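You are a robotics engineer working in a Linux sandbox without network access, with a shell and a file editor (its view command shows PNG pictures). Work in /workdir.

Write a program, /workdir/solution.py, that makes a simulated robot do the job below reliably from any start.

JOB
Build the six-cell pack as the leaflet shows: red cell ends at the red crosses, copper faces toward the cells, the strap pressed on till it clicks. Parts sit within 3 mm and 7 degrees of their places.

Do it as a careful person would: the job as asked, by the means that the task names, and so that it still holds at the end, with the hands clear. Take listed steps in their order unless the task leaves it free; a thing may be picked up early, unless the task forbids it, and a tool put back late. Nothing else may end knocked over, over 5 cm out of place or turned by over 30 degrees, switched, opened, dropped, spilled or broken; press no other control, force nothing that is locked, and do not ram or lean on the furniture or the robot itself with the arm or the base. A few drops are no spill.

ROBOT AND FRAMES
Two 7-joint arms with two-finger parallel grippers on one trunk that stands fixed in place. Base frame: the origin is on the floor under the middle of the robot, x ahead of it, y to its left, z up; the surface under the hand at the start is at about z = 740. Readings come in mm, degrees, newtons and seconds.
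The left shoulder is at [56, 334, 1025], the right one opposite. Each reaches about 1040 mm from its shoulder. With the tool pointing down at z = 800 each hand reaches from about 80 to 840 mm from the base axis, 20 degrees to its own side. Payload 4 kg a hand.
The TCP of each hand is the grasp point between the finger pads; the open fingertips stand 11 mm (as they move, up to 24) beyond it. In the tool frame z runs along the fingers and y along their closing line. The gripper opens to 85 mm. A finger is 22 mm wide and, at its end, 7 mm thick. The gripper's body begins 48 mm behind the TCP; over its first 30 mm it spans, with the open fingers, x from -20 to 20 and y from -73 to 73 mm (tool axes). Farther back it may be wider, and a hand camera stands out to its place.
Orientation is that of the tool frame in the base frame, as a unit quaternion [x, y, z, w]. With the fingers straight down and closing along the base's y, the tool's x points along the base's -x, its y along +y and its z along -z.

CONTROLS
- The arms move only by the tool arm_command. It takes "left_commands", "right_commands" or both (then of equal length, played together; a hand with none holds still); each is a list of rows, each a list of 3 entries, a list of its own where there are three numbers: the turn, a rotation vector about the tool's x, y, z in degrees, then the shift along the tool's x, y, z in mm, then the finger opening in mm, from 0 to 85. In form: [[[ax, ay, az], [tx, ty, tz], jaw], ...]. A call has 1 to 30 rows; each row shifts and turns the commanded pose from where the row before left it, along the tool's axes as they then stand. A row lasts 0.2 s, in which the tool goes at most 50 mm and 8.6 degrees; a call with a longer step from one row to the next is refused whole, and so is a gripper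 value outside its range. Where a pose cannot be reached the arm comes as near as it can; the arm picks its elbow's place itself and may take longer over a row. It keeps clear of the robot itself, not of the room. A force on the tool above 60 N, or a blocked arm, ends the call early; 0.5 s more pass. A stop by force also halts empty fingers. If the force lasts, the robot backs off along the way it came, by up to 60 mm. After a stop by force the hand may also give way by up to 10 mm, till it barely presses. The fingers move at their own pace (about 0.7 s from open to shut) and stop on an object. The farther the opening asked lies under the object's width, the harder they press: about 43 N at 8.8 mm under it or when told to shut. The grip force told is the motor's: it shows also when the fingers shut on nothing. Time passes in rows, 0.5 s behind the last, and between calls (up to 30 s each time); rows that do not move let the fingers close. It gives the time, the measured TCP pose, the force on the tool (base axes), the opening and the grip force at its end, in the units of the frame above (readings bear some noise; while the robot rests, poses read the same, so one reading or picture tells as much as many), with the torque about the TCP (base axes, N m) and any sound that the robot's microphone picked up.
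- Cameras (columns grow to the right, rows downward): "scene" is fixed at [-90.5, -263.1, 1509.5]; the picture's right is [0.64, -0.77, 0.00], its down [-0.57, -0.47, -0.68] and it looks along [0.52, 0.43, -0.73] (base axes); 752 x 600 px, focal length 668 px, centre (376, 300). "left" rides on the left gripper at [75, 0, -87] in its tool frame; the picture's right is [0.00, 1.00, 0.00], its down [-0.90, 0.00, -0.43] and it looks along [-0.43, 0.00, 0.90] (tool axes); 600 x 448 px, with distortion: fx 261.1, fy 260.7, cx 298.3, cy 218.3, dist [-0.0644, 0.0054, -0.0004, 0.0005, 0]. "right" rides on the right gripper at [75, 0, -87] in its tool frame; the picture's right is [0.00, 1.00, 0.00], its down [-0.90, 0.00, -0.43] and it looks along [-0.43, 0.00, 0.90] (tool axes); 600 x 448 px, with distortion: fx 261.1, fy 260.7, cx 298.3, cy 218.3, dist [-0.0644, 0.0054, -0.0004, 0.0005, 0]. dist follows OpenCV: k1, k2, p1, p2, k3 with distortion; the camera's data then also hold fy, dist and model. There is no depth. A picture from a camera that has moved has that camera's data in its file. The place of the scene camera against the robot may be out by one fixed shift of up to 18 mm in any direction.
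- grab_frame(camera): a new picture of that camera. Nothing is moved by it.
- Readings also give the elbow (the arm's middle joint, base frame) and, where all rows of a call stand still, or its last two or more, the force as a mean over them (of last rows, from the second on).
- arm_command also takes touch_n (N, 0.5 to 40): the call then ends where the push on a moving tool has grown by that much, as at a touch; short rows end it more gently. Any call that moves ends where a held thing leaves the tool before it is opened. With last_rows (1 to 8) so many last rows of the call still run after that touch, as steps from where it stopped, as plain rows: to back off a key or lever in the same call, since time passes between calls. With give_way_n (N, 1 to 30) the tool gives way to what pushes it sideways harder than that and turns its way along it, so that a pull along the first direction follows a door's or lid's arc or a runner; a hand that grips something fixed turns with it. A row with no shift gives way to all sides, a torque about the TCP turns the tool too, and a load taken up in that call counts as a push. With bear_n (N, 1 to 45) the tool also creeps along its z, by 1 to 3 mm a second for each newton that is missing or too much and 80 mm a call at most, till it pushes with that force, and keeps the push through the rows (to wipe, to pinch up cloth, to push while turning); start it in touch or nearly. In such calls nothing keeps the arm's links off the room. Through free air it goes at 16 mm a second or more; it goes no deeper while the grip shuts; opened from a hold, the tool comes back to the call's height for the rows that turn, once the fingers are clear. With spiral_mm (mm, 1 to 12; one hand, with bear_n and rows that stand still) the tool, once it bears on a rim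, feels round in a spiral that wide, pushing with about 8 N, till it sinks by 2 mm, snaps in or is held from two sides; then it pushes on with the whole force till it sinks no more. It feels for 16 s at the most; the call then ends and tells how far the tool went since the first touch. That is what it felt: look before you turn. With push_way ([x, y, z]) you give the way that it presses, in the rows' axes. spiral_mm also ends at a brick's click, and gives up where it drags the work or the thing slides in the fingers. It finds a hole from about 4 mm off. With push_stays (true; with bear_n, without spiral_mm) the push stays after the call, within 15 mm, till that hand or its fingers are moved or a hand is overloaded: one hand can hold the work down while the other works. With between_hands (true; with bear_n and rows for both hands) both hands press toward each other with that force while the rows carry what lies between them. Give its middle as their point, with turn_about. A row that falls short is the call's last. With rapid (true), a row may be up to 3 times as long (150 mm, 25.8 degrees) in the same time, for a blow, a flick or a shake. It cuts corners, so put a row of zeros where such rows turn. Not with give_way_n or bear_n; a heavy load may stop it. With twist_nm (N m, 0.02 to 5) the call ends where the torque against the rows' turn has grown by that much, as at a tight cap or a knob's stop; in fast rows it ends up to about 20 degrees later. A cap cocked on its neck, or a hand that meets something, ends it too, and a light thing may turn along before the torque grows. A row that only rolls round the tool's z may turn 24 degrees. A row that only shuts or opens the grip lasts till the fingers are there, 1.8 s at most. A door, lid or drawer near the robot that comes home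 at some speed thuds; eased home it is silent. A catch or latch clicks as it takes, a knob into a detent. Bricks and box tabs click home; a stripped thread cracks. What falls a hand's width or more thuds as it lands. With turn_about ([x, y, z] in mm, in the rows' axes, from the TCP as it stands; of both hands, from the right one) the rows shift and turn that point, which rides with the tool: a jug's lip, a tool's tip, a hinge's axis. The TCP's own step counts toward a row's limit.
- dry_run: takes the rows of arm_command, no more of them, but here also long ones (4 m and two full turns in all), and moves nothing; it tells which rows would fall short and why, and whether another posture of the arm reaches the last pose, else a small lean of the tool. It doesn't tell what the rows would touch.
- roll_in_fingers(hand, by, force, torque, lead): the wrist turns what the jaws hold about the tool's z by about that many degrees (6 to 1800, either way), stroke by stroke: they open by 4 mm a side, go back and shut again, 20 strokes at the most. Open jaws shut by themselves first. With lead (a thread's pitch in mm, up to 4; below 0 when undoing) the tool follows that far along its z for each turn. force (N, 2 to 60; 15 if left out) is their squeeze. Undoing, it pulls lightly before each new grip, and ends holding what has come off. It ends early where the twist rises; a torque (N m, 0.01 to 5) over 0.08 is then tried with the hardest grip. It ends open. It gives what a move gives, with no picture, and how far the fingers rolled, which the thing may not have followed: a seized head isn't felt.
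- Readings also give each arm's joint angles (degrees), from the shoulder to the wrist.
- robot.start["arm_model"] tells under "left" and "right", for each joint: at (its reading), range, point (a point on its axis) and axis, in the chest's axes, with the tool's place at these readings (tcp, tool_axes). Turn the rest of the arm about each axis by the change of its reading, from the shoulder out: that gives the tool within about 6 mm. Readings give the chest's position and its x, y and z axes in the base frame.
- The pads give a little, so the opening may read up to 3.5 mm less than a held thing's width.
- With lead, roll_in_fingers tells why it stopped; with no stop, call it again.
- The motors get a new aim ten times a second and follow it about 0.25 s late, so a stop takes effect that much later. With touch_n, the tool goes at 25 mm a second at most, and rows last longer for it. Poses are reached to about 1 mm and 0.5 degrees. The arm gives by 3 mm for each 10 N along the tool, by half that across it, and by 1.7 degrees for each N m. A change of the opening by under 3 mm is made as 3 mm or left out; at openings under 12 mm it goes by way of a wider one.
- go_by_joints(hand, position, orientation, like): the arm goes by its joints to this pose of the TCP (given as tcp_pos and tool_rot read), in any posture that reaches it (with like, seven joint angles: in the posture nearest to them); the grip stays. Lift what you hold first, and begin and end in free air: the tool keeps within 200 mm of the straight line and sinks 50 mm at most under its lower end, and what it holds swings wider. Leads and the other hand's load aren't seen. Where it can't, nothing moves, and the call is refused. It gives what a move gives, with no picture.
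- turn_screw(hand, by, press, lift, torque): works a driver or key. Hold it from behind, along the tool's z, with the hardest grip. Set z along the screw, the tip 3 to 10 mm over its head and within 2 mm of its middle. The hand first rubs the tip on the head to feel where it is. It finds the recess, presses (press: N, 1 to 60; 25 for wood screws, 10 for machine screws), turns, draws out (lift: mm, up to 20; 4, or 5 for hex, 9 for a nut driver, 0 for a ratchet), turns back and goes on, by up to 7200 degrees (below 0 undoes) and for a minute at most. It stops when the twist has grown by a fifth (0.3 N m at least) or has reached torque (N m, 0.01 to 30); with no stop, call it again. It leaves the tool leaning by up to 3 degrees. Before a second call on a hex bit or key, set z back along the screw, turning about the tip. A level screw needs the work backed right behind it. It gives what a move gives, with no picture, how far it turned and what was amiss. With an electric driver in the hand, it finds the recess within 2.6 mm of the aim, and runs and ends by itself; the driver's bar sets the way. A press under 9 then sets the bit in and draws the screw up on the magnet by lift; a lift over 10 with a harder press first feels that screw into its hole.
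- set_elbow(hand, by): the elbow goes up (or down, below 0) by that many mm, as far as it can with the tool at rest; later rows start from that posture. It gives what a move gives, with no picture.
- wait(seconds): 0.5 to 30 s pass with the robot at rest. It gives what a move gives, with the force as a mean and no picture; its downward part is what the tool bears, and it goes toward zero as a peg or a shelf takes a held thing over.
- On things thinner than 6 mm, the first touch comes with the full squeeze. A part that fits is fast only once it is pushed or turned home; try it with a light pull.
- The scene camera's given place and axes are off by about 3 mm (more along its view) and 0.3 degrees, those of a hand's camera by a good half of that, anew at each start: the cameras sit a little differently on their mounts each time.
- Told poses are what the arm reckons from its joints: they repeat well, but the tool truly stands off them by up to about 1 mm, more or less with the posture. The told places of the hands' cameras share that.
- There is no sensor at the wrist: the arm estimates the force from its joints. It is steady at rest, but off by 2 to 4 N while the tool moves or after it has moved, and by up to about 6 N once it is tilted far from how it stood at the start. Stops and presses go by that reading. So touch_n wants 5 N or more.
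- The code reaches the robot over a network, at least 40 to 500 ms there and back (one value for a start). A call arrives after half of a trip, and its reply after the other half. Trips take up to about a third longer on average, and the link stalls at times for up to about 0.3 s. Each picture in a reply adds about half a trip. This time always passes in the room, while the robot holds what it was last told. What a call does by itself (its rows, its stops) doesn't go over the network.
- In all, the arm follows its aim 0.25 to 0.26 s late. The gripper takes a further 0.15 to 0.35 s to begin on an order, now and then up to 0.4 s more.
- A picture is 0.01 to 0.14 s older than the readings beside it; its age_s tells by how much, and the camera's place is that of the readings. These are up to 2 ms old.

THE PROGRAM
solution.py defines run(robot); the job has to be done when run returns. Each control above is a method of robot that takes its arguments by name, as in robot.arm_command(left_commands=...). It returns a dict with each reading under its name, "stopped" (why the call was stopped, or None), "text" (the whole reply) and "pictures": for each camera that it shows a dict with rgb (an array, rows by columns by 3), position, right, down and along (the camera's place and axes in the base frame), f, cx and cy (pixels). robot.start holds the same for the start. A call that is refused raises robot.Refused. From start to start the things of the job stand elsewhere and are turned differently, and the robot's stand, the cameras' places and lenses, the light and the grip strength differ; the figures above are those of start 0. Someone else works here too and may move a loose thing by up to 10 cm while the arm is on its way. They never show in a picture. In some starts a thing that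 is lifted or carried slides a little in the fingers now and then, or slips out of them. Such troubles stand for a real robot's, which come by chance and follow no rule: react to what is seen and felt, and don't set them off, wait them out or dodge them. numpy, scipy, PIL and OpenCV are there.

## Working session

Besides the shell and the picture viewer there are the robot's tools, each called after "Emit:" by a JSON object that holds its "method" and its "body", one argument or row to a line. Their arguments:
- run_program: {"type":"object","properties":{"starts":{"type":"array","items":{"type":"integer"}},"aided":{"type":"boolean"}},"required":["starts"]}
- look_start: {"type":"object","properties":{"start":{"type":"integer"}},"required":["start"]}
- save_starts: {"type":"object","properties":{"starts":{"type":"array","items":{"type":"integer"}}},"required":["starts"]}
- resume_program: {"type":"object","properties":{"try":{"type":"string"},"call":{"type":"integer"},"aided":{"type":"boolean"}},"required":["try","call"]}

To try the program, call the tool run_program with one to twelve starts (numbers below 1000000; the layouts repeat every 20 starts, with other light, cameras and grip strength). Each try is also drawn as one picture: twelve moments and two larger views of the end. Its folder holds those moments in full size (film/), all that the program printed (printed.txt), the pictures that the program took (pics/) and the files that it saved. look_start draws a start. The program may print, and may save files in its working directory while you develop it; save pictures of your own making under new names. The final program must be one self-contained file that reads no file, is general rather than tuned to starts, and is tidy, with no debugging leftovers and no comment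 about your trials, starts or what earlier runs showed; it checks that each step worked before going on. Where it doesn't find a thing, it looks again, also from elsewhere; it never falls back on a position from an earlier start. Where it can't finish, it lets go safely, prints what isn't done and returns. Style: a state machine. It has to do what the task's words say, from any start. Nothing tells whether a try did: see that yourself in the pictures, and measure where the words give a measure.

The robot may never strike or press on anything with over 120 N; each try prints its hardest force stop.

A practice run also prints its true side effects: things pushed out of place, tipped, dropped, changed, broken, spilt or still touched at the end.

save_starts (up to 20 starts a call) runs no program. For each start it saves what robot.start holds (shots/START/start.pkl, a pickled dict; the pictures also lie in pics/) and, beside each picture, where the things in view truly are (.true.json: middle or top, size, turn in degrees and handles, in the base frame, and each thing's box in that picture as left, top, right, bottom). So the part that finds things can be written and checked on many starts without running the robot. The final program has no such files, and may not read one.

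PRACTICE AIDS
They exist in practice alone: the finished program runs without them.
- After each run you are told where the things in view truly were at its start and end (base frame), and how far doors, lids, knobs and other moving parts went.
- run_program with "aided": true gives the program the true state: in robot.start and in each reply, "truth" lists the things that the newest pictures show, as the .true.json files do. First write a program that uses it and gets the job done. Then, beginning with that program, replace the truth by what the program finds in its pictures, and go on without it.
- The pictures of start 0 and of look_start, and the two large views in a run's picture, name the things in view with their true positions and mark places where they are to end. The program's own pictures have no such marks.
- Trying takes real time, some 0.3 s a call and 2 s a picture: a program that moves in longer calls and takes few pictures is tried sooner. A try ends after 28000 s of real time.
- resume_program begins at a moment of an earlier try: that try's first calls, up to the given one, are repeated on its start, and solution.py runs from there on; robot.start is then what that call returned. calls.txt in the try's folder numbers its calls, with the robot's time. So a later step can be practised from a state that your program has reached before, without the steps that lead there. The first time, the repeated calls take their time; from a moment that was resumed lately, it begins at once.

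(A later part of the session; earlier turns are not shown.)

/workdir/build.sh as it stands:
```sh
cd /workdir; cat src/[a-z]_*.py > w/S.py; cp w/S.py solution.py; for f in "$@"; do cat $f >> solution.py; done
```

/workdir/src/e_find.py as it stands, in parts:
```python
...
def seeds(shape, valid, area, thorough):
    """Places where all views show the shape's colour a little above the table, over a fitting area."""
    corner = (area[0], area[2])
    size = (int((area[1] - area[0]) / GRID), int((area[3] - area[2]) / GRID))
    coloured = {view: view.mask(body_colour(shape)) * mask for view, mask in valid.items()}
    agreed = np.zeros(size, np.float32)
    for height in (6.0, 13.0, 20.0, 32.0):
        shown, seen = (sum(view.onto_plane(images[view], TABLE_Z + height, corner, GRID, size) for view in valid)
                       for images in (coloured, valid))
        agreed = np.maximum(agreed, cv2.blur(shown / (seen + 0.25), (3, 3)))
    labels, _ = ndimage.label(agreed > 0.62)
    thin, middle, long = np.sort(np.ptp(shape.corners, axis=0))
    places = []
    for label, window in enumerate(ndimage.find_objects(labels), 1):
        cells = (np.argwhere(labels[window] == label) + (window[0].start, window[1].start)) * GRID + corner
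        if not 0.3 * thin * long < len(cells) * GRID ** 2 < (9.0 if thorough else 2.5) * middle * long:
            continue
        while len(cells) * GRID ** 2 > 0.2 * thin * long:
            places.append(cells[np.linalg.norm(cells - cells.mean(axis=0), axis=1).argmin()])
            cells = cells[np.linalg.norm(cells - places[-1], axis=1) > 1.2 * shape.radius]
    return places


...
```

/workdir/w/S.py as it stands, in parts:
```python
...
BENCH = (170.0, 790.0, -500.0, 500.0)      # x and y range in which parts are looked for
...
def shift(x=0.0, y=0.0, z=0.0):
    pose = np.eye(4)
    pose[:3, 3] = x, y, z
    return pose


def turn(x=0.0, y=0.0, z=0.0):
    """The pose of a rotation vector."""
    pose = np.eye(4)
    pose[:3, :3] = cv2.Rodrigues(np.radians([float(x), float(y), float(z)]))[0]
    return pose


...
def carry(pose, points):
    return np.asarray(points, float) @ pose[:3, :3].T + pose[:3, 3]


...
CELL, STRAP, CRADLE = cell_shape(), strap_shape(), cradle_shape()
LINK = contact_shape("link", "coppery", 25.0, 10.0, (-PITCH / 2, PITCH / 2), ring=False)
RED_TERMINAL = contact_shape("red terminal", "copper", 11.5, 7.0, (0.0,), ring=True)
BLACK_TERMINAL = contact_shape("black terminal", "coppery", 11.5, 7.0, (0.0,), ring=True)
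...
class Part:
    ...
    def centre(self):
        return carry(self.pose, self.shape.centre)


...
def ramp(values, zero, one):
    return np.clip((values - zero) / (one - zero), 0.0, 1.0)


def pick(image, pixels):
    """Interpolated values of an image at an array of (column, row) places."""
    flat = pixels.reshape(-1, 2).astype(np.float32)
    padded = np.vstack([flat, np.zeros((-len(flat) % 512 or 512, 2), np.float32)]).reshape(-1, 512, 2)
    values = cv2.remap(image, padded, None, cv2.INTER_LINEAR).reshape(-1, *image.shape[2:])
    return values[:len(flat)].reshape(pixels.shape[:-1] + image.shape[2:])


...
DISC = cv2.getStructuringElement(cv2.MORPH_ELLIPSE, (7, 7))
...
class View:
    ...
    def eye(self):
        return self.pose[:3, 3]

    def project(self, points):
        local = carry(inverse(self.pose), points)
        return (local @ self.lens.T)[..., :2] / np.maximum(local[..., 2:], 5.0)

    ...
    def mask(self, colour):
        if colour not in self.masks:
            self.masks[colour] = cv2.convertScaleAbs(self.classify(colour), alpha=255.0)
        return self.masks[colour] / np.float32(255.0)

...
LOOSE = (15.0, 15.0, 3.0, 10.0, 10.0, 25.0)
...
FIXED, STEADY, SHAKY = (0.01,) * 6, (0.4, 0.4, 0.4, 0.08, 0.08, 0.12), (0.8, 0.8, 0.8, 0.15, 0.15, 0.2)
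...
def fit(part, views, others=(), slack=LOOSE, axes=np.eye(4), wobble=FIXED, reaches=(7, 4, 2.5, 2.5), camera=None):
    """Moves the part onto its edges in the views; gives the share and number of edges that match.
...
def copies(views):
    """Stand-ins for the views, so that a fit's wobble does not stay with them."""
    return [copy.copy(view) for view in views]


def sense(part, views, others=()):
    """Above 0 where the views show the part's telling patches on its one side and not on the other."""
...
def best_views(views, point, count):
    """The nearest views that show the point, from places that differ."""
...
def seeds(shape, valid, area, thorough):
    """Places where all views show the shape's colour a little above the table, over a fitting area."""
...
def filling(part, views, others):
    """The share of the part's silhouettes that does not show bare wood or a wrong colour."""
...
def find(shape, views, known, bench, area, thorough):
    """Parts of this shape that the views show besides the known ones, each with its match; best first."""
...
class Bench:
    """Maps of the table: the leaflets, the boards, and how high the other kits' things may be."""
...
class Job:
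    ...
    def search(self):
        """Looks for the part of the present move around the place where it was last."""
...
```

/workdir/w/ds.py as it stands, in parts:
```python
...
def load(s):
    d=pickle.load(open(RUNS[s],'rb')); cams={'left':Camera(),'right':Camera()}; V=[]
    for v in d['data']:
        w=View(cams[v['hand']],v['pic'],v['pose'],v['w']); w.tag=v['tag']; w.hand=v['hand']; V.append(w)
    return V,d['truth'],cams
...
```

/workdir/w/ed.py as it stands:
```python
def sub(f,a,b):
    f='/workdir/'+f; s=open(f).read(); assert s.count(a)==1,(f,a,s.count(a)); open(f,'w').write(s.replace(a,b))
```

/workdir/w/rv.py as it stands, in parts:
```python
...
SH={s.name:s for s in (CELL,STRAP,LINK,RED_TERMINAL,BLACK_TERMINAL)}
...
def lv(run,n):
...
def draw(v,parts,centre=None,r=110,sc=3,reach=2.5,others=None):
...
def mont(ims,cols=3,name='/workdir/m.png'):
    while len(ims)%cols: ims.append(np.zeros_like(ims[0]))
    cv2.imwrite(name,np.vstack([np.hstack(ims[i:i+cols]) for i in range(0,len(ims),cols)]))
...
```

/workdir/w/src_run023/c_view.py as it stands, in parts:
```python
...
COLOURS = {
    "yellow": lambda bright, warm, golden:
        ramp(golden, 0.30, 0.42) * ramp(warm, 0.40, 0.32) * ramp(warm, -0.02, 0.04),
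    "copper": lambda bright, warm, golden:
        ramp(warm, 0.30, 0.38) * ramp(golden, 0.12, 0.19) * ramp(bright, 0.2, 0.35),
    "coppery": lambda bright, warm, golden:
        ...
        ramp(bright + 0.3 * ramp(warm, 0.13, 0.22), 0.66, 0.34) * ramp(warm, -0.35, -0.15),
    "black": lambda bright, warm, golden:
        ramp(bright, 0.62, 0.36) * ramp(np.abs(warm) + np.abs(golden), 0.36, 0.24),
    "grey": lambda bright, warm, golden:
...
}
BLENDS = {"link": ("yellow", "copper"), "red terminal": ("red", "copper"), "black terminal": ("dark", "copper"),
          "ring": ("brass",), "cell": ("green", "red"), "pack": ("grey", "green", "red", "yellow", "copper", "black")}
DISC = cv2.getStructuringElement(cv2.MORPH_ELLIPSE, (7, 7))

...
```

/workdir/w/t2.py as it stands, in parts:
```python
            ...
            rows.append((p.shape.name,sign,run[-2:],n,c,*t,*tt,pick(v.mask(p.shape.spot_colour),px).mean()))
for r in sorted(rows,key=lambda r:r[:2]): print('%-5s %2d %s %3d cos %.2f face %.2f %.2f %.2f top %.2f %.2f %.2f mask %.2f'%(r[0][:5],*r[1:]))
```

```bash
cd /workdir && grep -n "find black\|STATE survey\|STATE inspect\|move black\|INJECT\|settle black" runs/026_start151/log.txt | cut -c1-200 | head -50; grep "  loose" runs/026_start151/log.txt | cut -c1-420 | head -3
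```

```text
1:[   0.0] STATE survey
23:[  51.6]     find black terminal [('0.44', [321, 320, 766])]
24:[  51.6]     find black terminal [('0.44', [321, 320, 766])]
59:[ 142.9]     find black terminal [('0.42', [321, 325, 760])]
60:[ 142.9]     find black terminal [('0.42', [321, 325, 760])]
125:[ 268.1] INJECT insert 2 [ -8. -38.   0.]
371:[ 694.8] STATE inspect
393:[ 710.7]     find black terminal []
395:[ 710.7] STATE survey
415:[ 764.5]     find black terminal [('0.41', [321, 323, 763])]
416:[ 764.5]     find black terminal [('0.41', [321, 323, 763])]
419:[ 764.5] STATE inspect
441:[ 797.7]     find black terminal []
443:[ 797.7] STATE survey
463:[ 851.0]     find black terminal [('0.73', [278, 23, 760]), ('0.35', [321, 321, 766])]
466:[ 851.0]   move black terminal [278.28  23.11 760.47] tilt 1 left grip 1 cost 13 seat 11
472:[ 872.4]     settle black terminal 0.94 sense 0.60 at [278.6  23.1 759.3] d [ 0.3 -0.  -1.2] [-0.3  0.3 -0.2] tilt 0.6
517:[ 951.5] STATE inspect
555:[ 996.7] INJECT insert 13 [ 5. 17.  6.]
1564:[3228.4] STATE inspect
1582:[3260.5] STATE inspect
[  51.6]   loose [('cel', [412, -125, 761]), ('cel', [418, -168, 757]), ('cel', [407, -80, 759]), ('cel', [394, 58, 756]), ('cel', [398, 11, 759]), ('cel', [404, -34, 757]), ('str', [309, -131, 749]), ('lin', [544, -352, 756]), ('lin', [440, 152, 764]), ('lin', [323, 142, 756]), ('lin', [378, 111, 761]), ('lin', [663, 204, 756]), ('red', [305, -301, 758])] pack [512.56 -59.34 740.     0.09   0.17  -0.03]
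[ 142.9]   loose [('cel', [412, -126, 761]), ('cel', [417, -169, 760]), ('cel', [393, 56, 759]), ('cel', [407, -81, 760]), ('cel', [397, 11, 761]), ('cel', [402, -35, 759]), ('str', [308, -132, 753]), ('lin', [438, 151, 766]), ('lin', [543, -352, 758]), ('lin', [322, 140, 758]), ('lin', [377, 109, 764]), ('lin', [661, 202, 759]), ('red', [305, -301, 760])] pack [512.04 -59.86 740.     0.11   0.11  -0.07]
[ 764.5]   loose [('str', [272, -210, 750]), ('red', [305, -302, 760])] pack [513.05 -60.86 740.     0.08   0.04   0.45]
```

```bash
cd /workdir && cat w/rv.py; cat w/t11.py
```

```text
"""python w/rv.py run n1 n2 ... : overlays of logged views"""
import sys, pickle, glob
sys.path.insert(0,'/workdir/w')
from S import *
import S
SH={s.name:s for s in (CELL,STRAP,LINK,RED_TERMINAL,BLACK_TERMINAL)}
def rundir(r):
    return '/workdir/runs/'+r if isinstance(r,str) and '_' in r else sorted(glob.glob('/workdir/runs/%03d_*'%int(r)))[0]
_cams={}
def lv(run,n):
    d=pickle.load(open('%s/v%03d.pkl'%(rundir(run),n),'rb'))
    pic=dict(d['pic']); pic['rgb']=cv2.imdecode(pic['rgb'],1)
    cam=Camera(); cam.correction=d['corr']; cam.casts=list(d['casts']); cam.lever=d.get('lever')
    v=View(cam,pic,d['pose'],d['w']); v.d=d; v.raw=pic['rgb']; v.n=n
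    v.filled=[SEATS[i] for i in d['filled']]
    v.pack=Part(cradle_shape(v.filled),d['pack']) if d['pack'] is not None else None
    v.loose=[Part(SH[n],p) for n,p in d['loose']]
    v.part=Part(SH[d['part'][0]],d['part'][1]) if d['part'] else None
    v.held=Part(v.part.shape,v.tool@d['in_hand']) if v.part and d['in_hand'] is not None and d['state'] in('insert','set_down','aim') else None
    return v
def draw(v,parts,centre=None,r=110,sc=3,reach=2.5,others=None):
    img=np.clip(v.rgb*170/v.level,0,255).astype(np.uint8)[...,::-1]
    c=v.project(np.array([centre]))[0] if centre is not None else np.array(v.size)/2
    x0,y0=(c-r).astype(int)
    M=np.array([[sc,0,-x0*sc+(sc-1)/2],[0,sc,-y0*sc+(sc-1)/2]],float)
    out=cv2.warpAffine(img,M,(2*r*sc,2*r*sc),flags=cv2.INTER_CUBIC)
    T=lambda p:tuple(int(round(x)) for x in M@np.r_[p,1])
    for p in parts:
        pts,nr,px,found,_=measure_edges(v,p,[o for o in (others if others is not None else parts) if o is not p],reach)
        e=v.project(carry(p.pose,pts))
        for a,b,f in zip(e,px,found):
            if f: cv2.line(out,T(a),T(b),(255,255,0),1)
            cv2.circle(out,T(a),1,(0,255,0) if f else (255,0,255),-1)
    cv2.putText(out,'%d %s'%(v.n,v.d['state']),(5,20),0,0.6,(255,255,255),2)
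    return out
def mont(ims,cols=3,name='/workdir/m.png'):
    while len(ims)%cols: ims.append(np.zeros_like(ims[0]))
    cv2.imwrite(name,np.vstack([np.hstack(ims[i:i+cols]) for i in range(0,len(ims),cols)]))
def main():
    ims=[]
    args=[a for a in sys.argv[2:] if not a.startswith('-')]
    full='-f' in sys.argv
    for n in map(int,args):
        v=lv(sys.argv[1],n)
        parts=[p for p in (v.pack,v.held or v.part) if p] if '-r' not in sys.argv else []
        cen=(v.held or v.part or v.pack).centre if not full else None
        ims.append(draw(v,parts,cen,*((250,1) if full else (84,3))))
    mont(ims,min(3,len(ims)))
def wire(v,lines,centre,rx,ry,sc,gain=1.0):
    img=np.clip(255*(np.maximum(v.rgb,0)*gain/v.level*0.7)**0.7,0,255).astype(np.uint8)[...,::-1]
    c=v.project(np.array([centre]))[0]; x0,y0=(c-(rx,ry)).astype(int)
    M=np.array([[sc,0,-x0*sc],[0,sc,-y0*sc]],float)
    out=cv2.warpAffine(img,M,(2*rx*sc,2*ry*sc),flags=cv2.INTER_CUBIC)
    for pts,col in lines:
        for p in v.project(pts):
            cv2.circle(out,tuple(np.round(M@np.r_[p,1]).astype(int)),1,col,-1)
    return out
def seg(pose,a,b,d=2.0):
    a,b=np.array(a,float),np.array(b,float); return carry(pose,np.linspace(a,b,2+int(np.linalg.norm(b-a)/d)))
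if __name__=='__main__': main()
from rv import *
import glob
data=[]
for rd in sorted(glob.glob('/workdir/runs/0[12][247]_*')):
    run=rd.split('/')[-1]; fs=sorted(glob.glob(rd+'/v*.pkl')); 
    meta=[(int(f[-7:-4]),pickle.load(open(f,'rb'))) for f in fs]
    ex=[n for n,d in meta if d['state']=='examine' and d['part'] and d['part'][0]=='black terminal']
    for n in ex:
        if n+1 not in ex or (n-1 in ex and (run,n-1) in [(a,b) for a,b,*_ in data]): continue
        vs=[lv(run,n),lv(run,n+1)]; p=vs[0].part
        m=settle(p,vs,[],STEADY)
        T=[t for t in (vs[0].d['truth'] or []) if t['name']=='black terminal']
        err=np.linalg.norm(p.centre-T[0]['centre']) if T else -1
        print(run,n,'%.2f'%m,p.centre.round(),'err %.1f'%err)
        if 0<=err<3: data.append((run,n,p.pose))
pickle.dump(data,open('bt.pkl','wb'))
```

```bash
cd /workdir/w && python - <<'E'
from rv import *
run='026_start151'
vs=[lv(run,k) for k in range(1,15)]
p=Part(BLACK_TERMINAL,shift(278.3,23,740)@turn(z=49))
near=best_views(vs,p.centre,6); print([v.n for v in near])
ims=[draw(v,[],p.centre,40,4) for v in near]
ms=[]
for v in near:
    c=v.project(p.centre[None])[0].astype(int); m=np.pad(v.mask('black terminal')*v.clear,40)[c[1]:c[1]+80,c[0]:c[0]+80]
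    ms.append(cv2.cvtColor(cv2.resize((m*255).astype(np.uint8),None,fx=4,fy=4,interpolation=0),cv2.COLOR_GRAY2BGR))
mont([cv2.resize(i,(210,210)) for i in ims+ms],len(near))
valid={v:v.clear for v in vs}
print([s for s in seeds(BLACK_TERMINAL,valid,BENCH,True) if np.linalg.norm(s-p.centre[:2])<50])
print([ (round(v.level), np.round(pick(np.dstack(v.tints),v.project(p.centre[None]))[0],2)) for v in near])
E
```

```text
[5, 12, 13, 6]
[]
[(170, array([0.77, 0.19, 0.23], dtype=float32)), (186, array([0.49, 0.08, 0.17], dtype=float32)), (196, array([0.53, 0.13, 0.16], dtype=float32)), (178, array([0.32, 0.05, 0.06], dtype=float32))]
```

View /workdir/m.png

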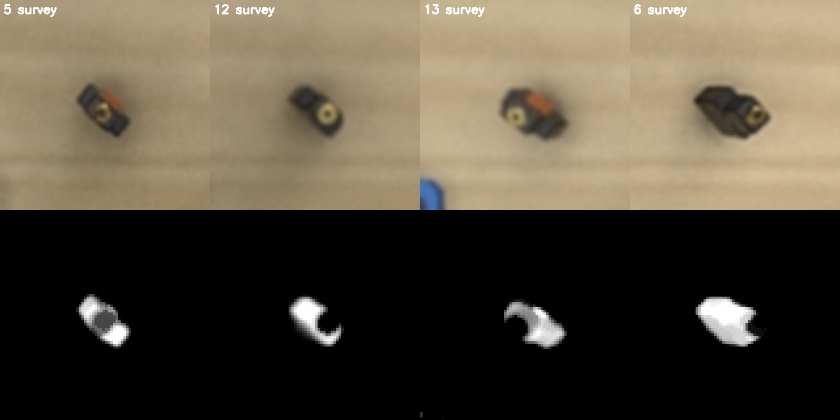

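```bash
cd /workdir/w && ls ../shots/1 ../shots/1/pics && python - <<'E'
import json,glob
print(json.load(open(sorted(glob.glob('/workdir/shots/1/pics/*scene*.true.json'))[0])).__repr__()[:500])
E
cat > t20.py <<'E'
"""survey regression: matches of the true terminals, and false finds, over all logged surveys"""
import sys,json
from rv import *
from multiprocessing import Pool
def truth(layout,name):
    out=[]
    for f in glob.glob('/workdir/shots/%d/pics/*.true.json'%layout):
        d=json.load(open(f)); d=d if isinstance(d,list) else next(v for v in d.values() if isinstance(v,list))
        for t in d:
            c=t.get('centre',t.get('middle'))
            if t['name'].endswith(name) and t['name']!='pack strap' and all(np.linalg.norm(np.subtract(c,o))>5 for o in out): out.append(c)
    return np.array(out,float)
def one(run):
    vs=[lv(run,k) for k in range(1,15)]
    if any(v.d['state']!='survey' for v in vs): return None
    cam={}
    for v in vs: v.camera.correction=np.eye(4)
    b=Bench(vs); out=[]
    for name in sys.argv[1].split(','):
        T=truth(int(run.split('start')[1])%20,name)
        if not len(T): continue
        for th in (False,True):
            r=find(SH[name],vs,[],b,BENCH,th)
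            good=[max([m for m,p in r if np.linalg.norm(p.centre-t)<9],default=0) for t in T]
            bad=max([m for m,p in r if np.linalg.norm(T-p.centre,axis=1).min()>=9],default=0)
            out.append((run,name,th,min(good),bad))
    return out
runs=[d.split('/')[-1] for d in sorted(glob.glob('/workdir/runs/0[12]*_*')) if glob.glob(d+'/v014.pkl') and int(d.split('/')[-1][:3])>=14]
runs=list({r.split('start')[1]:r for r in runs}.values())
if __name__=='__main__':
    with Pool(2) as P: R=sum([r for r in P.map(one,runs) if r],[])
    for name in sys.argv[1].split(','):
        for th in (False,True):
            a=np.array([r[3:] for r in R if r[1]==name and r[2]==th])
            print(name,th,len(a),'true',np.sort(a[:,0])[:8].round(2),'med %.2f'%np.median(a[:,0]),'false',np.sort(a[:,1])[-6:].round(2))
    for r in R:
        if r[2] and r[3]<max(0.58,r[4]+0.08): print(r[0],r[1],'%.2f %.2f'%r[3:])
E
time python t20.py "black terminal,red terminal"
```

```text
../shots/1:
pics
start.pkl

../shots/1/pics:
000_left.json
000_left.png
000_left.true.json
000_right.json
000_right.png
000_right.true.json
000_scene.json
000_scene.png
000_scene.true.json
{'time_s': 0.0, 'things': [{'name': 'green cell', 'centre': [384.0, 116.0, 759.0], 'size': [23.0, 43.0, 23.0], 'yaw': -90.0, 'tilt': 10, 'foot_top_z': [746.0, 773.0], 'box': [319, 349, 352, 383]}, {'name': 'green cell', 'centre': [384.0, 70.0, 759.0], 'size': [23.0, 43.0, 23.0], 'yaw': -90.0, 'tilt': 10, 'foot_top_z': [746.0, 773.0], 'box': [346, 329, 379, 362]}, {'name': 'green cell', 'centre': [384.0, 24.0, 759.0], 'size': [23.0, 43.0, 23.0], 'yaw': -90.0, 'tilt': 10, 'foot_top_z': [746.0, 773
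black terminal False 41 true [0.   0.   0.   0.   0.   0.54 0.55 0.56] med 0.67 false [0.56 0.56 0.57 0.58 0.59 0.62]
black terminal True 41 true [0.   0.   0.   0.   0.   0.54 0.55 0.56] med 0.67 false [0.56 0.57 0.58 0.59 0.62 0.69]
red terminal False 41 true [0.75 0.77 0.8  0.82 0.86 0.88 0.88 0.88] med 0.93 false [0.67 0.68 0.68 0.69 0.71 0.72]
red terminal True 41 true [0.75 0.77 0.8  0.82 0.86 0.88 0.88 0.88] med 0.93 false [0.67 0.68 0.68 0.69 0.71 0.72]
014_start22 black terminal 0.00 0.51
014_start30 black terminal 0.63 0.59
017_start43 black terminal 0.67 0.69
017_start52 black terminal 0.00 0.53
022_start68 black terminal 0.58 0.42
022_start73 black terminal 0.56 0.41
024_start120 black terminal 0.00 0.39
024_start130 black terminal 0.55 0.62
024_start132 black terminal 0.60 0.55
026_start133 black terminal 0.54 0.53
025_start136 black terminal 0.00 0.39
026_start137 black terminal 0.60 0.56
026_start151 black terminal 0.00 0.44
real	5m41.312s
user	9m54.835s
sys	0m3.074s
```

```bash
cd /workdir/w && cat > t21.py <<'E'
"""cache the survey views nearest to the black terminal, with its true pose"""
import sys; sys.argv=['','black terminal']
from t20 import *
def yawtilt(layout):
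    for f in glob.glob('/workdir/shots/%d/pics/*.true.json'%layout):
        for t in json.load(open(f))['things']:
            if t['name']=='black terminal': return t
def prep(run):
    t=yawtilt(int(run.split('start')[1])%20)
    if t is None: return None
    vs=[lv(run,k) for k in range(1,15)]
    c=np.array(t['centre']); near=best_views(vs,c,5)
    return run,[v.n for v in near],t
if __name__=='__main__':
    with Pool(2) as P: R=[r for r in P.map(prep,runs) if r]
    pickle.dump(R,open('bts.pkl','wb')); print(len(R))
E
python t21.py; cat > t22.py <<'E'
from rv import *
R=pickle.load(open('bts.pkl','rb'))
def pose_of(t):
    if t.get('tilt',0)>45: return None
    return shift(t['centre'][0],t['centre'][1],t['centre'][2]-19)@turn(z=t['yaw'])
def crops(vs,p,s=3,r=17):
    a,b=[],[]
    for v in vs:
        c=v.project(p.centre[None])[0].round().astype(int)
        im=np.clip(v.rgb*170/v.level,0,255).astype(np.uint8)[...,::-1]
        im=np.pad(im,((r,r),(r,r),(0,0)))[c[1]:c[1]+2*r,c[0]:c[0]+2*r]; m=np.pad(v.mask('black terminal'),r)[c[1]:c[1]+2*r,c[0]:c[0]+2*r]
        a.append(cv2.resize(im,None,fx=s,fy=s,interpolation=0)); b.append(cv2.cvtColor(cv2.resize((m*255).astype(np.uint8),None,fx=s,fy=s,interpolation=0),cv2.COLOR_GRAY2BGR))
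    return np.vstack([np.hstack(a),np.hstack(b)])
out=[];ims=[]
for run,ns,t in R:
    P=pose_of(t)
    if P is None: continue
    vs=[lv(run,n) for n in ns]; p=Part(BLACK_TERMINAL,P); cs=copies(vs)
    fit(p,cs,[],LOOSE,wobble=SHAKY,reaches=(7,4)); sh,ct=fit(p,cs,[],LOOSE,wobble=SHAKY,reaches=(4,2.5,2.5))
    out.append((sh,ct,filling(p,cs,[]),len(vs))); ims.append((sh*out[-1][2],crops((vs*2)[:3],p)))
out=np.array(out); print(np.percentile(out,[0,10,50,90],axis=0).round(2))
ims.sort(key=lambda x:x[0]); mont([i for _,i in ims[:8]+ims[8::8][:4]],4)
E
python t22.py
```

```text
41
[[  0.72 104.     0.71   4.  ]
 [  0.76 116.     0.74   4.  ]
 [  0.83 203.     0.81   5.  ]
 [  0.91 245.2    0.88   5.  ]]
```

View /workdir/m.png

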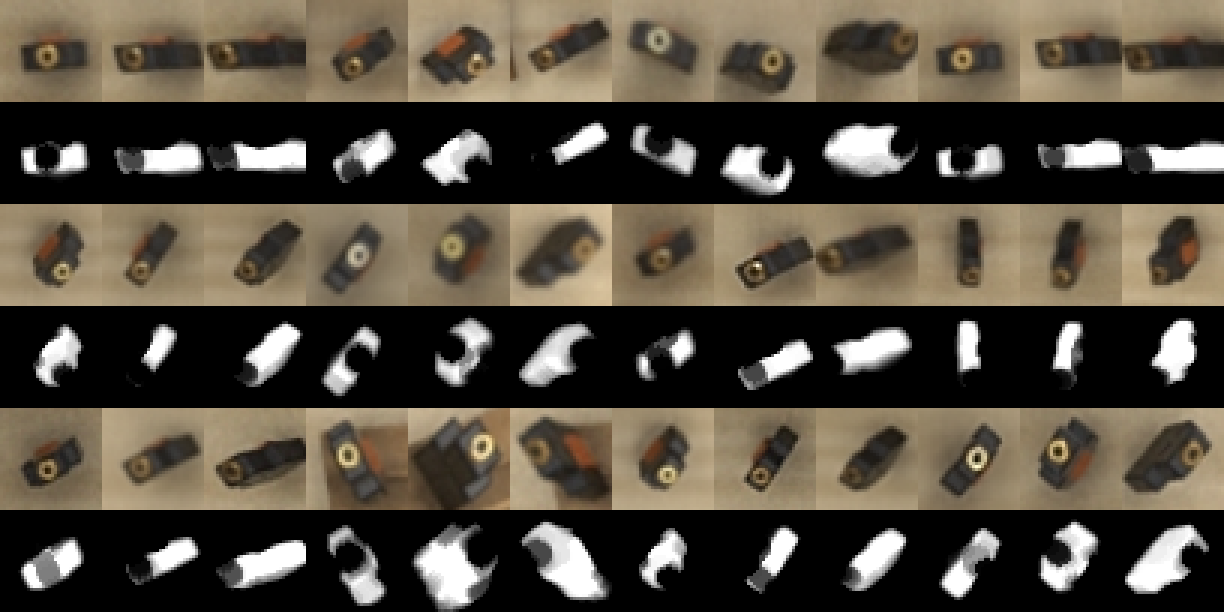

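```bash
cd /workdir/w && cat > t23.py <<'E'
from rv import *
import os
if not os.path.exists('btc.pkl'):
    sets=[]
    for run,ns,t in pickle.load(open('bts.pkl','rb')):
        if t.get('tilt',0)<45: sets.append(('far',run,ns,shift(t['centre'][0],t['centre'][1],t['centre'][2]-19)@turn(z=t['yaw'])))
    for run,n,P in pickle.load(open('bt.pkl','rb')): sets.append(('near',run,[n,n+1],P))
    pickle.dump(sets,open('btc.pkl','wb'))
sets=pickle.load(open('btc.pkl','rb'))
def variant(v,k):
    b,w,g=v.tints; dark=v.mask('dark'); base=np.maximum(dark,v.mask('copper'))
    near=cv2.dilate(dark,DISC); top=cv2.morphologyEx(b,cv2.MORPH_TOPHAT,DISC)
    if k==1: base=np.maximum(base,near*ramp(top,.1,.22))
    if k==2: base=np.maximum(base,near*ramp(g,.26,.33))
    if k==3: base=np.maximum(base,near*np.maximum(ramp(top,.1,.22),ramp(g,.26,.33)))
    if k==4: base=np.maximum(base,ramp(near,.1,.6)*np.maximum(ramp(top,.08,.2),ramp(g,.25,.31)))
    if k==5: base=np.maximum(base,ramp(near,.1,.6)*ramp(top+2*g,.55,.7))
    v.masks['black terminal']=cv2.convertScaleAbs(cv2.morphologyEx(base,cv2.MORPH_CLOSE,DISC),alpha=255.)
def one(s):
    kind,run,ns,P=s; vs=[lv(run,n) for n in ns]; out=[]
    for k in range(6):
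        for v in vs: variant(v,k)
        p=Part(BLACK_TERMINAL,P); cs=copies(vs); W=SHAKY if kind=='far' else STEADY
        fit(p,cs,[],LOOSE,wobble=W,reaches=(7,4)); sh,ct=fit(p,cs,[],LOOSE,wobble=W,reaches=(4,2.5,2.5))
        out.append((sh,filling(p,cs,[]),np.linalg.norm(p.centre-carry(P,BLACK_TERMINAL.centre))))
    return kind,out
from multiprocessing import Pool
with Pool(2) as Q: R=Q.map(one,sets)
for kind in('far','near'):
    a=np.array([o for k,o in R if k==kind]); print(kind,len(a))
    for k in range(6): print(k,'share',np.percentile(a[:,k,0],[0,10,50]).round(2),'fill',np.percentile(a[:,k,1],[0,10,50]).round(2),'err',np.percentile(a[:,k,2],[50,100]).round(1))
E
time python t23.py
```

```text
far 39
0 share [0.72 0.76 0.83] fill [0.71 0.74 0.81] err [2.5 5.6]
1 share [0.73 0.79 0.86] fill [0.8  0.82 0.88] err [2.6 5.6]
2 share [0.72 0.78 0.85] fill [0.72 0.78 0.83] err [2.4 5.6]
3 share [0.73 0.8  0.86] fill [0.8  0.83 0.88] err [2.6 5.6]
4 share [0.77 0.82 0.88] fill [0.83 0.85 0.9 ] err [2.5 5.5]
5 share [0.79 0.83 0.88] fill [0.8  0.84 0.89] err [2.6 5.6]
near 22
0 share [0.79 0.83 0.94] fill [0.92 0.95 0.98] err [0.1 0.3]
1 share [0.79 0.85 0.95] fill [0.95 0.98 0.99] err [0.1 0.2]
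2 share [0.79 0.83 0.97] fill [0.94 0.97 0.99] err [0.1 0.4]
3 share [0.79 0.85 0.97] fill [0.96 0.98 1.  ] err [0.1 0.3]
4 share [0.79 0.85 0.98] fill [0.96 0.98 1.  ] err [0.1 0.4]
5 share [0.79 0.85 0.98] fill [0.96 0.98 1.  ] err [0.1 0.3]
real	0m19.525s
user	0m37.678s
sys	0m0.506s
```

```bash
cd /workdir/w && python - <<'E'
from ed import sub
f='src/c_view.py'
sub(f,'''    "black": lambda bright, warm, golden:
''','''    "glint": lambda bright, warm, golden:
        np.maximum(ramp(cv2.morphologyEx(bright, cv2.MORPH_TOPHAT, DISC), 0.08, 0.2), ramp(golden, 0.25, 0.31))
        * ramp(cv2.dilate(COLOURS["dark"](bright, warm, golden), DISC), 0.1, 0.6),
    "black": lambda bright, warm, golden:
''')
sub(f,'''BLENDS = {"link": ("yellow", "copper"), "red terminal": ("red", "copper"), "black terminal": ("dark", "copper"),
          "ring": ("brass",), "cell": ("green", "red"), "pack": ("grey", "green", "red", "yellow", "copper", "black")}
''','''BLENDS = {"cell": ("green", "red"), "link": ("yellow", "copper"), "ring": ("brass",),
          "red terminal": ("red", "copper"), "black terminal": ("dark", "glint", "copper"),
          "pack": ("grey", "green", "red", "yellow", "copper", "black")}
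''')
f='src/e_find.py'
sub(f,'ndimage.label(agreed > 0.62)','ndimage.label(agreed > (0.5 if thorough else 0.62))')
sub(f,'if not 0.3 * thin * long < len(cells)','if not 0.2 * thin * long < len(cells)')
E
cd .. && bash build.sh && cd w && python - <<'E'
import re
s=open('t20.py').read()
s=s.replace("    b=Bench(vs); out=[]\n","    b=Bench(vs); out=[]; last=lv(run,15); order=[CELL,STRAP,LINK,RED_TERMINAL,BLACK_TERMINAL]\n")
s=s.replace("r=find(SH[name],vs,[],b,BENCH,th)","r=find(SH[name],vs,[Part(CRADLE,last.d['pack'])]+[p for p in last.loose if order.index(p.shape)<order.index(SH[name])],b,BENCH,th)")
s=s.replace("bad=max([m for m,p in r if np.linalg.norm(T-p.centre,axis=1).min()>=9],default=0)","bad,at=max([(m,p.centre.round().tolist()) for m,p in r if np.linalg.norm(T-p.centre,axis=1).min()>=9],default=(0,0))")
s=s.replace("min(good),bad))","min(good),bad,at))").replace("r[3:] for r","r[3:5] for r").replace("if r[2] and r[3]<max(0.58,r[4]+0.08): print(r[0],r[1],'%.2f %.2f'%r[3:])","if r[3]<max(0.62,r[4]+0.12): print(*r[:3],'%.2f %.2f'%r[3:5],r[5])")
open('t20.py','w').write(s)
E
time python t20.py "black terminal"
```

```text
multiprocessing.pool.RemoteTraceback: 
"""
Traceback (most recent call last):
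  File "/workdir/w/t20.py", line 18, in one
    b=Bench(vs); out=[]; last=lv(run,15); order=[CELL,STRAP,LINK,RED_TERMINAL,BLACK_TERMINAL]
                              ~~^^^^^^^^
  File "/workdir/w/rv.py", line 11, in lv
    d=pickle.load(open('%s/v%03d.pkl'%(rundir(run),n),'rb'))
                  ~~~~^^^^^^^^^^^^^^^^^^^^^^^^^^^^^^^^^^^^^
FileNotFoundError: [Errno 2] No such file or directory: '/workdir/runs/014_start22/v015.pkl'
"""

The above exception was the direct cause of the following exception:

Traceback (most recent call last):
  File "/workdir/w/t20.py", line 31, in <module>
    with Pool(2) as P: R=sum([r for r in P.map(one,runs) if r],[])
                                         ~~~~~^^^^^^^^^^
FileNotFoundError: [Errno 2] No such file or directory: '/workdir/runs/014_start22/v015.pkl'

real	2m28.718s
user	4m20.407s
sys	0m1.477s
```

```bash
cd /workdir/w && sed -i "s#/v014.pkl#/v015.pkl#" t20.py && time python t20.py "black terminal"
```

```text
multiprocessing.pool.RemoteTraceback: 
"""
Traceback (most recent call last):
  File "/workdir/w/t20.py", line 23, in one
    r=find(SH[name],vs,[Part(CRADLE,last.d['pack'])]+[p for p in last.loose if order.index(p.shape)<order.index(SH[name])],b,BENCH,th)
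  File "/workdir/w/S.py", line 822, in find
    valid = {view: unexplained(view, [part for part in known if part.shape is not CRADLE or not thorough])
                   ~~~~~~~~~~~^^^^^^^^^^^^^^^^^^^^^^^^^^^^^^^^^^^^^^^^^^^^^^^^^^^^^^^^^^^^^^^^^^^^^^^^^^^^
  File "/workdir/w/S.py", line 723, in unexplained
    return view.clear * (cv2.dilate(coverage(view, known), np.ones((3, 3), np.uint8)) == 0)
                                    ~~~~~~~~^^^^^^^^^^^^^
  File "/workdir/w/S.py", line 717, in coverage
    covered |= view.silhouette(part.shape.solids, part.pose)
               ~~~~~~~~~~~~~~~^^^^^^^^^^^^^^^^^^^^^^^^^^^^^^
  File "/workdir/w/S.py", line 483, in silhouette
    fill_hull(image, self.project(carry(pose, solid.corners)))
                                  ~~~~~^^^^^^^^^^^^^^^^^^^^^
  File "/workdir/w/S.py", line 46, in carry
    return np.asarray(points, float) @ pose[:3, :3].T + pose[:3, 3]
                                       ~~~~^^^^^^^^
TypeError: 'NoneType' object is not subscriptable
"""

The above exception was the direct cause of the following exception:

Traceback (most recent call last):
  File "/workdir/w/t20.py", line 31, in <module>
    with Pool(2) as P: R=sum([r for r in P.map(one,runs) if r],[])
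                                         ~~~~~^^^^^^^^^^
TypeError: 'NoneType' object is not subscriptable

real	2m23.928s
user	4m10.409s
sys	0m1.384s
```

```bash
cd /workdir && n=$(grep -n "INJECT examine 10" runs/026_start145/log.txt | cut -d: -f1); sed -n "$n,$((n+215))p" runs/026_start145/log.txt | grep -v "route room\|^.\{12\} *truth *$\|fit cradle\|STATE choose\|STATE examine\|STATE recover" | sed 's/ q .*//; s/cradle [0-9]* [0-9]* 759 //' | cut -c1-150 | tail -n +22 | head -120
```

```text
[ 913.9]   view 101 right [478. 107. 909.] yaw -0
[ 913.9]     truth y-90 t0;
[ 913.9]     find link [('0.89', [641, 30, 765]), ('0.70', [588, 111, 767]), ('0.50', [640, 83, 765]), ('0.42', [647, 137, 767]), ('0.32', [655, 139, 
[ 913.9]   move black terminal [674.2   73.06 759.42] tilt 0 left grip 23 cost 22 STOP [415. 215. 740.] up 1.0
[ 936.4]   view 102 left [605. 106. 870.] yaw -89
[ 936.4]     truth y-90 t0; rminal 675 74 759 y90 t0;
[ 939.6]   view 103 left [676.  72. 845.] yaw -89
[ 939.6]     truth y-90 t0; rminal 675 74 759 y90 t0;
[ 939.6]     settle black terminal 0.83 sense 0.37 at [675.4  72.9 758.1] d [ 1.2 -0.1 -1.3] [-0.2 -0.4 -0. ] tilt 0.1
[ 939.6] STATE grasp
[ 946.1]     feel off [ 0.4 -0.6  0.6] Fz -2 w 24.3
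[ 950.4] STATE set_down
[ 950.4]     stopped: stopped in row 13 (left hand): the held thing left the tool; the commanded pose is now the measured one [] w 0.0 F [4.4, 1.8, -2
[ 954.4]   TROUBLE set_down the part left the fingers
[ 957.7] STATE search
[ 968.9]   view 104 left [447. 105. 910.] yaw -0
[ 968.9]     truth y-90 t0;
[ 972.6]   view 105 left [406. 259. 909.] yaw 30
[ 976.2]   view 106 left [387. 190. 910.] yaw -0
[ 976.2]     find black terminal [('0.90', [454, 194, 745])]
[ 976.2]   move link [640.63  29.79 764.76] tilt 2 left grip 44 cost 349 STOP [442.87  -8.5  740.  ] up 1.0
[ 982.3]   view 107 left [616.  99. 884.] yaw 1
[ 982.3]     truth y-90 t0; l link 642 30 763 y90 t0;
[ 985.7]   view 108 left [652.  29. 859.] yaw 1
[ 985.7]     truth y-90 t0; l link 642 30 763 y90 t0;
[ 985.7]     settle link 0.82 sense 0.00 at [640.   30.  763.4] d [-0.6  0.2 -1.4] [-1.3  0.2 -1. ] tilt 1.4
[ 985.7] STATE grasp
[ 991.8]     feel off [ 0.5 -0.1  0.3] Fz -3 w 26.9
[ 995.7] STATE set_down
[1000.7]   view 109 left [438. -11. 828.] yaw 30
[1000.7]     truth l link 443 -8 793 y120 t0;
[1000.7]     held link True first 0.98 55 best 0.98 of 1 at [441.9  -8.5 793.3] dtool [-0.3 -0.2 -0.3] [-0.  -0.   0.1]
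[1002.5]     stopped: touch [] w 20.0 F [2.9, 0.7, -0.4]
[1006.6]     feel off [ 0.2 -0.4  6.5] Fz -1 w 20.0
[1012.0]   move link [442.  -9. 758.] tilt 0 left grip 1 cost 3 seat 10
[1020.0]   view 110 left [426.  63. 875.] yaw -150
[1020.0]     truth y-90 t0; l link 443 -9 758 y120 t0;
[1023.2]   view 111 left [430. -16. 849.] yaw -150
[1023.2]     truth l link 443 -9 758 y120 t0;
[1023.2]     settle link 0.99 sense 0.62 at [442.9  -8.9 758.1] d [0.9 0.1 0.1] [ 0.2  0.2 -0.5] tilt 0.2
[1023.2] STATE grasp
[1029.2]     feel off [-0.2  0.8 -0.4] Fz -2 w 35.5
[1033.3] STATE aim
[1033.3]     stopped: stopped in row 5 (left hand): the held thing left the tool; the commanded pose is now the measured one [] w 0.0 F [0.8, 0.9, -2.
[1035.5]   TROUBLE aim the part left the fingers
[1039.0] STATE search
[1047.1]   view 112 left [440. -92. 910.] yaw 0
[1050.7]   view 113 left [439.  78. 910.] yaw 0
[1050.7]     truth y-90 t0;
[1053.9]   view 114 left [380.  -8. 911.] yaw -0
[1053.9]     settle strap 1.00 sense 0.00 at [379.7  28.2 751. ] d [-0.1  0.1 -0.3] [-0.   0.  -0.1] tilt 0.0
[1053.9]     find link [('0.83', [465, -2, 746])]
[1053.9]   move link [464.86  -2.4  746.43] tilt 91 left grip 33 cost 67 STOP [441.5   -9.87 740.  ] up 1.0
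[1070.3]   view 115 left [404.  43. 850.] yaw -107
[1070.3]     truth l link 466 -2 746 y163 t90;
[1073.5]   view 116 left [461. -11. 825.] yaw -107
[1073.5]     truth l link 466 -2 746 y163 t90;
[1073.5]     settle link 0.97 sense 2.92 at [465.6  -1.2 746.5] d [0.8 1.2 0.1] [1.9 2.  0.6] tilt 90.1
[1073.5] STATE grasp
[1079.6]     feel off [ 0.  -0.6  2.2] Fz 4 w 65.3
[1085.5]   TROUBLE grasp the fingers missed the link
[1090.5] STATE search
[1101.5]   view 117 left [455. -87. 909.] yaw 0
[1105.2]   view 118 left [456.  84. 910.] yaw 0
[1105.2]     truth y-90 t0;
[1108.3]   view 119 left [396.  -1. 910.] yaw 0
[1108.3]     settle strap 1.00 sense 0.00 at [379.7  28.2 751.2] d [ 0.  -0.   0.1] [ 0. -0. -0.] tilt 0.0
[1108.3]     find link [('0.85', [465, -12, 748]), ('0.67', [588, 111, 768])]
[1108.3]   move link [464.99 -11.58 747.75] tilt 90 left grip 33 cost 66 STOP [441.5   -6.87 740.  ] up 1.0
[1125.3]   view 120 left [399.  24. 851.] yaw -99
[1125.3]     truth l link 467 -12 746 y171 t90;
[1128.5]   view 121 left [462. -22. 827.] yaw -99
[1128.5]     truth l link 467 -12 746 y171 t90;
[1128.5]     settle link 0.98 sense 2.85 at [466.3 -11.1 746.1] d [ 1.3  0.5 -1.7] [0.7 2.9 0. ] tilt 90.0
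[1128.5] STATE grasp
[1134.0]     feel off [ 0.3 -0.4  1.5] Fz 3 w 65.6
[1134.0]     stopped: stopped in row 1 (left hand): the held thing left the tool; the commanded pose is now the measured one [] w 35.2 F [2.0, 0.9, -1
[1138.7]   TROUBLE grasp the fingers missed the link
[1143.6] STATE search
[1154.7]   view 122 left [456. -96. 910.] yaw 0
[1158.4]   view 123 left [456.  74. 910.] yaw 0
[1158.4]     truth y-90 t0;
[1161.6]   view 124 left [396. -11. 910.] yaw 0
[1161.6]     settle strap 1.00 sense 0.00 at [379.7  28.1 751.1] d [-0.  -0.1 -0.1] [ 0. -0. -0.] tilt 0.0
[1161.6]     find link [('0.84', [473, -19, 747]), ('0.77', [587, 111, 768])]
[1161.6]   move link [473.49 -18.9  747.36] tilt 89 left grip 28 cost 76 STOP [ 375.5  -171.87  740.  ] up 1.0
[1172.7]   view 125 left [403. -13. 850.] yaw 75
[1172.7]     truth l link 475 -18 746 y165 t90;
[1175.9]   view 126 left [479.   2. 825.] yaw 75
[1175.9]     truth l link 475 -18 746 y165 t90;
[1175.9]     settle link 0.80 sense 0.95 at [474.6 -18.7 749.4] d [1.1 0.2 2. ] [11.7 -2.2  0.4] tilt 76.7
[1175.9] STATE grasp
[1181.8]     feel off [ 0.2 -0.5  0.3] Fz -2 w 65.3
[1186.8]   TROUBLE grasp the fingers missed the link
[1191.7] STATE search
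[1197.3]   view 127 left [ 464. -103.  909.] yaw 0
[1200.9]   view 128 left [464.  66. 909.] yaw 0
[1200.9]     truth y-90 t0;
[1204.2]   view 129 left [405. -18. 910.] yaw 0
[1204.2]     settle strap 1.00 sense 0.00 at [379.6  28.3 750.8] d [-0.1  0.2 -0.2] [-0.  0.  0.] tilt 0.0
[1204.2]     find link [('0.87', [478, -21, 746]), ('0.74', [586, 111, 768])]
[1204.2]   move link [477.68 -21.32 746.43] tilt 88 left grip 7 cost 110 STOP [433.     9.59 744.5 ] up 0.0
[1217.2]   view 130 left [478. -94. 850.] yaw -195
[1217.2]     truth l link 479 -21 746 y165 t90;
[1220.4]   view 131 left [462. -17. 824.] yaw -195
[1220.4]     truth l link 479 -21 746 y165 t90;
[1220.4]     settle link 0.84 sense 2.12 at [478.4 -21.1 746.3] d [ 0.8  0.2 -0.1] [-0.1  3.3 -0.3] tilt 89.3
[1220.4] STATE grasp
[1226.4]     feel off [-0.4  0.3  0. ] Fz -4 w 51.2
[1230.5] STATE set_down
[1237.6]   view 132 left [442.  -6. 798.] yaw 30
[1237.6]     truth l link 442 -5 779 y30 t91;
[1237.6]     held link True first 1.00 59 best 1.00 of 1 at [441.5  -5.4 779.6] dtool [0.1 0.3 0.8] [ 0.  -0.   0.1]
[1239.5]     stopped: touch [] w 36.0 F [3.0, -0.3, -0.5]
[1243.7]     feel off [-0.1 -0.2  6.6] Fz -3 w 36.0
[1249.0]   move link [442.   -6.  745.5] tilt 90 right grip 33 cost 73 STOP [441.5   -5.13 740.  ] up 1.0
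[1265.2]   view 133 right [397. -63. 848.] yaw -240
[1265.2]     truth l link 443 -6 746 y30 t90;
[1268.4]   view 134 right [437.   3. 824.] yaw -240
[1268.4]     truth l link 443 -6 746 y30 t90;
```

```bash
cd /workdir/w && sed -i "s/if any(v.d\['state'\]!='survey' for v in vs): return None/if any(v.d['state']!='survey' for v in vs) or lv(run,15).pack is None: return None/" t20.py && (python t20.py "black terminal" > t20.out 2>&1 &) ; cd .. && python - <<'E'
import glob,re
for f in sorted(glob.glob('runs/02[2456]*/log.txt')):
    L=open(f).read().split('STATE choose')
    for b in L:
        m=re.search(r'move (link|\w+ terminal) \[(.*?)\] tilt (\d+) (\w+) grip (\d+) cost (\d+)',b)
        if not m or int(m[3])<60 or 'STATE grasp' not in b: continue
        s=re.search(r'settle .*? (\d\.\d\d) sense.*? at \[(.*?)\].*tilt ([\d.]+)',b); fe=re.search(r'feel off \[(.*?)\] Fz (\S+)',b); tr=re.search(r'TROUBLE (.*)',b)
        t=re.findall(r'(?:link|rminal) (\d+) (-?\d+) (\d+) y\S+ t(\d+)',b.split('STATE grasp')[0])
        print(f.split('/')[1][1:],m[1][:4],m[4][0],'g',m[5],'m',s[1],'z %.1f'%float(s[2].split()[2]),'tilt',s[3],'true',t[-1][2:] if t else '','dz',fe[1].split()[2],'F',fe[2],tr[1][:32] if tr else '')
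E
```

```text
22_start60 link r g 18 m 0.91 z 749.9 tilt 78.3 true ('749', '77') dz -0.5 F 2 
22_start60 link r g 30 m 0.94 z 745.6 tilt 96.0 true ('745', '96') dz 0.1 F 2 
22_start60 link r g 30 m 0.88 z 745.7 tilt 96.7 true ('745', '95') dz -0.2 F 0 grasp the fingers missed the lin
22_start60 link r g 15 m 0.81 z 747.1 tilt 89.5 true ('745', '95') dz -0.3 F 2 
22_start60 link r g 30 m 0.95 z 746.2 tilt 96.3 true ('745', '96') dz -0.3 F 1 
22_start66 link l g 30 m 0.97 z 748.2 tilt 98.6 true ('747', '99') dz -0.2 F -0 
22_start66 blac r g 12 m 0.74 z 745.9 tilt 98.0 true ('745', '96') dz -0.4 F 3 
22_start66 blac r g 22 m 0.92 z 745.6 tilt 95.7 true ('745', '96') dz 0.7 F 2 
22_start68 link l g 10 m 0.92 z 751.4 tilt 97.1 true ('749', '98') dz -0.2 F 1 
22_start68 link l g 27 m 0.93 z 746.3 tilt 90.3 true ('746', '90') dz -0.1 F 1 
22_start73 link l g 20 m 0.86 z 750.0 tilt 99.5 true ('747', '98') dz 0.1 F 0 
22_start73 link l g 30 m 0.95 z 746.2 tilt 96.6 true ('745', '96') dz -0.1 F 0 
22_start76 link l g 21 m 0.96 z 748.3 tilt 97.8 true ('747', '99') dz -0.2 F 0 
22_start76 link l g 30 m 0.93 z 745.5 tilt 96.4 true ('745', '96') dz 0. F -2 
22_start77 link r g 22 m 0.96 z 748.1 tilt 92.0 true ('746', '90') dz -0.3 F 1 
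22_start77 link r g 30 m 0.98 z 745.4 tilt 96.9 true ('745', '96') dz 0. F 3 
22_start79 link l g 27 m 0.95 z 746.5 tilt 91.1 true ('746', '90') dz 0.7 F 1 
24_start120 link r g 40 m 0.91 z 746.2 tilt 95.1 true ('745', '95') dz -0.1 F -1 set_down the part left the finge
24_start120 link r g 33 m 0.92 z 752.6 tilt 88.6 true ('752', '88') dz 0.3 F -2 
24_start122 link l g 17 m 0.98 z 747.7 tilt 97.2 true ('745', '96') dz 0.2 F 0 
24_start122 link l g 40 m 0.97 z 746.0 tilt 96.8 true ('745', '96') dz -0.3 F -1 
24_start123 link r g 20 m 0.97 z 746.6 tilt 96.5 true ('745', '96') dz 0.4 F -0 
24_start123 link l g 40 m 0.97 z 745.6 tilt 97.0 true ('745', '96') dz -0.6 F 3 
24_start126 link l g 40 m 0.92 z 748.1 tilt 99.6 true ('747', '99') dz 0.5 F -0 grasp the fingers missed the lin
24_start126 link l g 40 m 0.94 z 746.0 tilt 96.9 true ('745', '96') dz -0.2 F 1 
24_start126 blac r g 12 m 0.74 z 746.3 tilt 97.7 true ('745', '96') dz -0.6 F 0 
24_start126 blac l g 32 m 0.91 z 745.9 tilt 95.2 true ('745', '96') dz -0.1 F 0 
24_start130 link l g 20 m 0.98 z 748.7 tilt 98.5 true ('747', '99') dz -0.6 F 2 
24_start130 link r g 40 m 0.98 z 745.9 tilt 97.1 true ('745', '96') dz -0.2 F 0 
24_start132 link l g 12 m 0.84 z 752.1 tilt 73.6 true ('750', '76') dz -0.3 F 4 
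24_start132 link r g 33 m 0.99 z 746.1 tilt 91.2 true ('746', '90') dz -0.1 F 0 
25_start133 link l g 20 m 0.94 z 749.6 tilt 99.6 true ('747', '98') dz -0.3 F -1 
25_start133 link l g 40 m 0.95 z 746.2 tilt 96.7 true ('745', '96') dz -0.3 F -0 
25_start136 link l g 21 m 0.93 z 748.9 tilt 97.7 true ('747', '99') dz -1.1 F 1 
25_start136 link l g 40 m 0.97 z 745.9 tilt 96.9 true ('745', '96') dz -0.5 F 0 
25_start137 link r g 16 m 0.98 z 747.3 tilt 88.1 true ('746', '90') dz 0.1 F 2 
25_start137 link r g 40 m 0.92 z 745.7 tilt 96.9 true ('745', '96') dz 0.1 F 0 
25_start139 link l g 33 m 0.97 z 745.9 tilt 90.4 true ('746', '90') dz -0.1 F 2 
26_start133 link l g 14 m 0.81 z 749.7 tilt 93.6 true ('747', '98') dz 0. F -1 
26_start133 link r g 40 m 0.94 z 745.2 tilt 90.3 true ('746', '90') dz -0.2 F -0 set_down the part left the finge
26_start133 link r g 22 m 0.97 z 747.2 tilt 97.0 true ('745', '96') dz -0.7 F 2 
26_start133 link r g 40 m 0.93 z 745.3 tilt 96.9 true ('745', '96') dz -0.1 F -1 
26_start137 link r g 22 m 0.96 z 747.4 tilt 91.7 true ('746', '90') dz 0. F -0 
26_start137 link r g 40 m 0.95 z 745.6 tilt 96.7 true ('745', '96') dz 0.5 F 1 
26_start139 link l g 33 m 0.96 z 746.0 tilt 90.3 true ('746', '90') dz -0. F 3 
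26_start145 link l g 33 m 0.97 z 746.5 tilt 90.1 true ('746', '90') dz 2.2 F 4 grasp the fingers missed the lin
26_start145 link l g 33 m 0.98 z 746.1 tilt 90.0 true ('746', '90') dz 1.5 F 3 grasp the fingers missed the lin
26_start145 link l g 28 m 0.80 z 749.4 tilt 76.7 true ('746', '90') dz 0.3 F -2 grasp the fingers missed the lin
26_start145 link l g 7 m 0.84 z 746.3 tilt 89.3 true ('746', '90') dz 0. F -4 
26_start145 link r g 33 m 0.95 z 745.9 tilt 90.9 true ('746', '90') dz -0.7 F -1 
26_start145 blac r g 10 m 0.96 z 745.9 tilt 95.3 true ('745', '96') dz -0.8 F -1 grasp the fingers missed the bla
26_start145 blac r g 10 m 0.89 z 745.5 tilt 97.0 true ('745', '96') dz -0.4 F -1 
26_start145 blac r g 32 m 0.91 z 745.8 tilt 95.3 true ('745', '96') dz -0.2 F 0 
```

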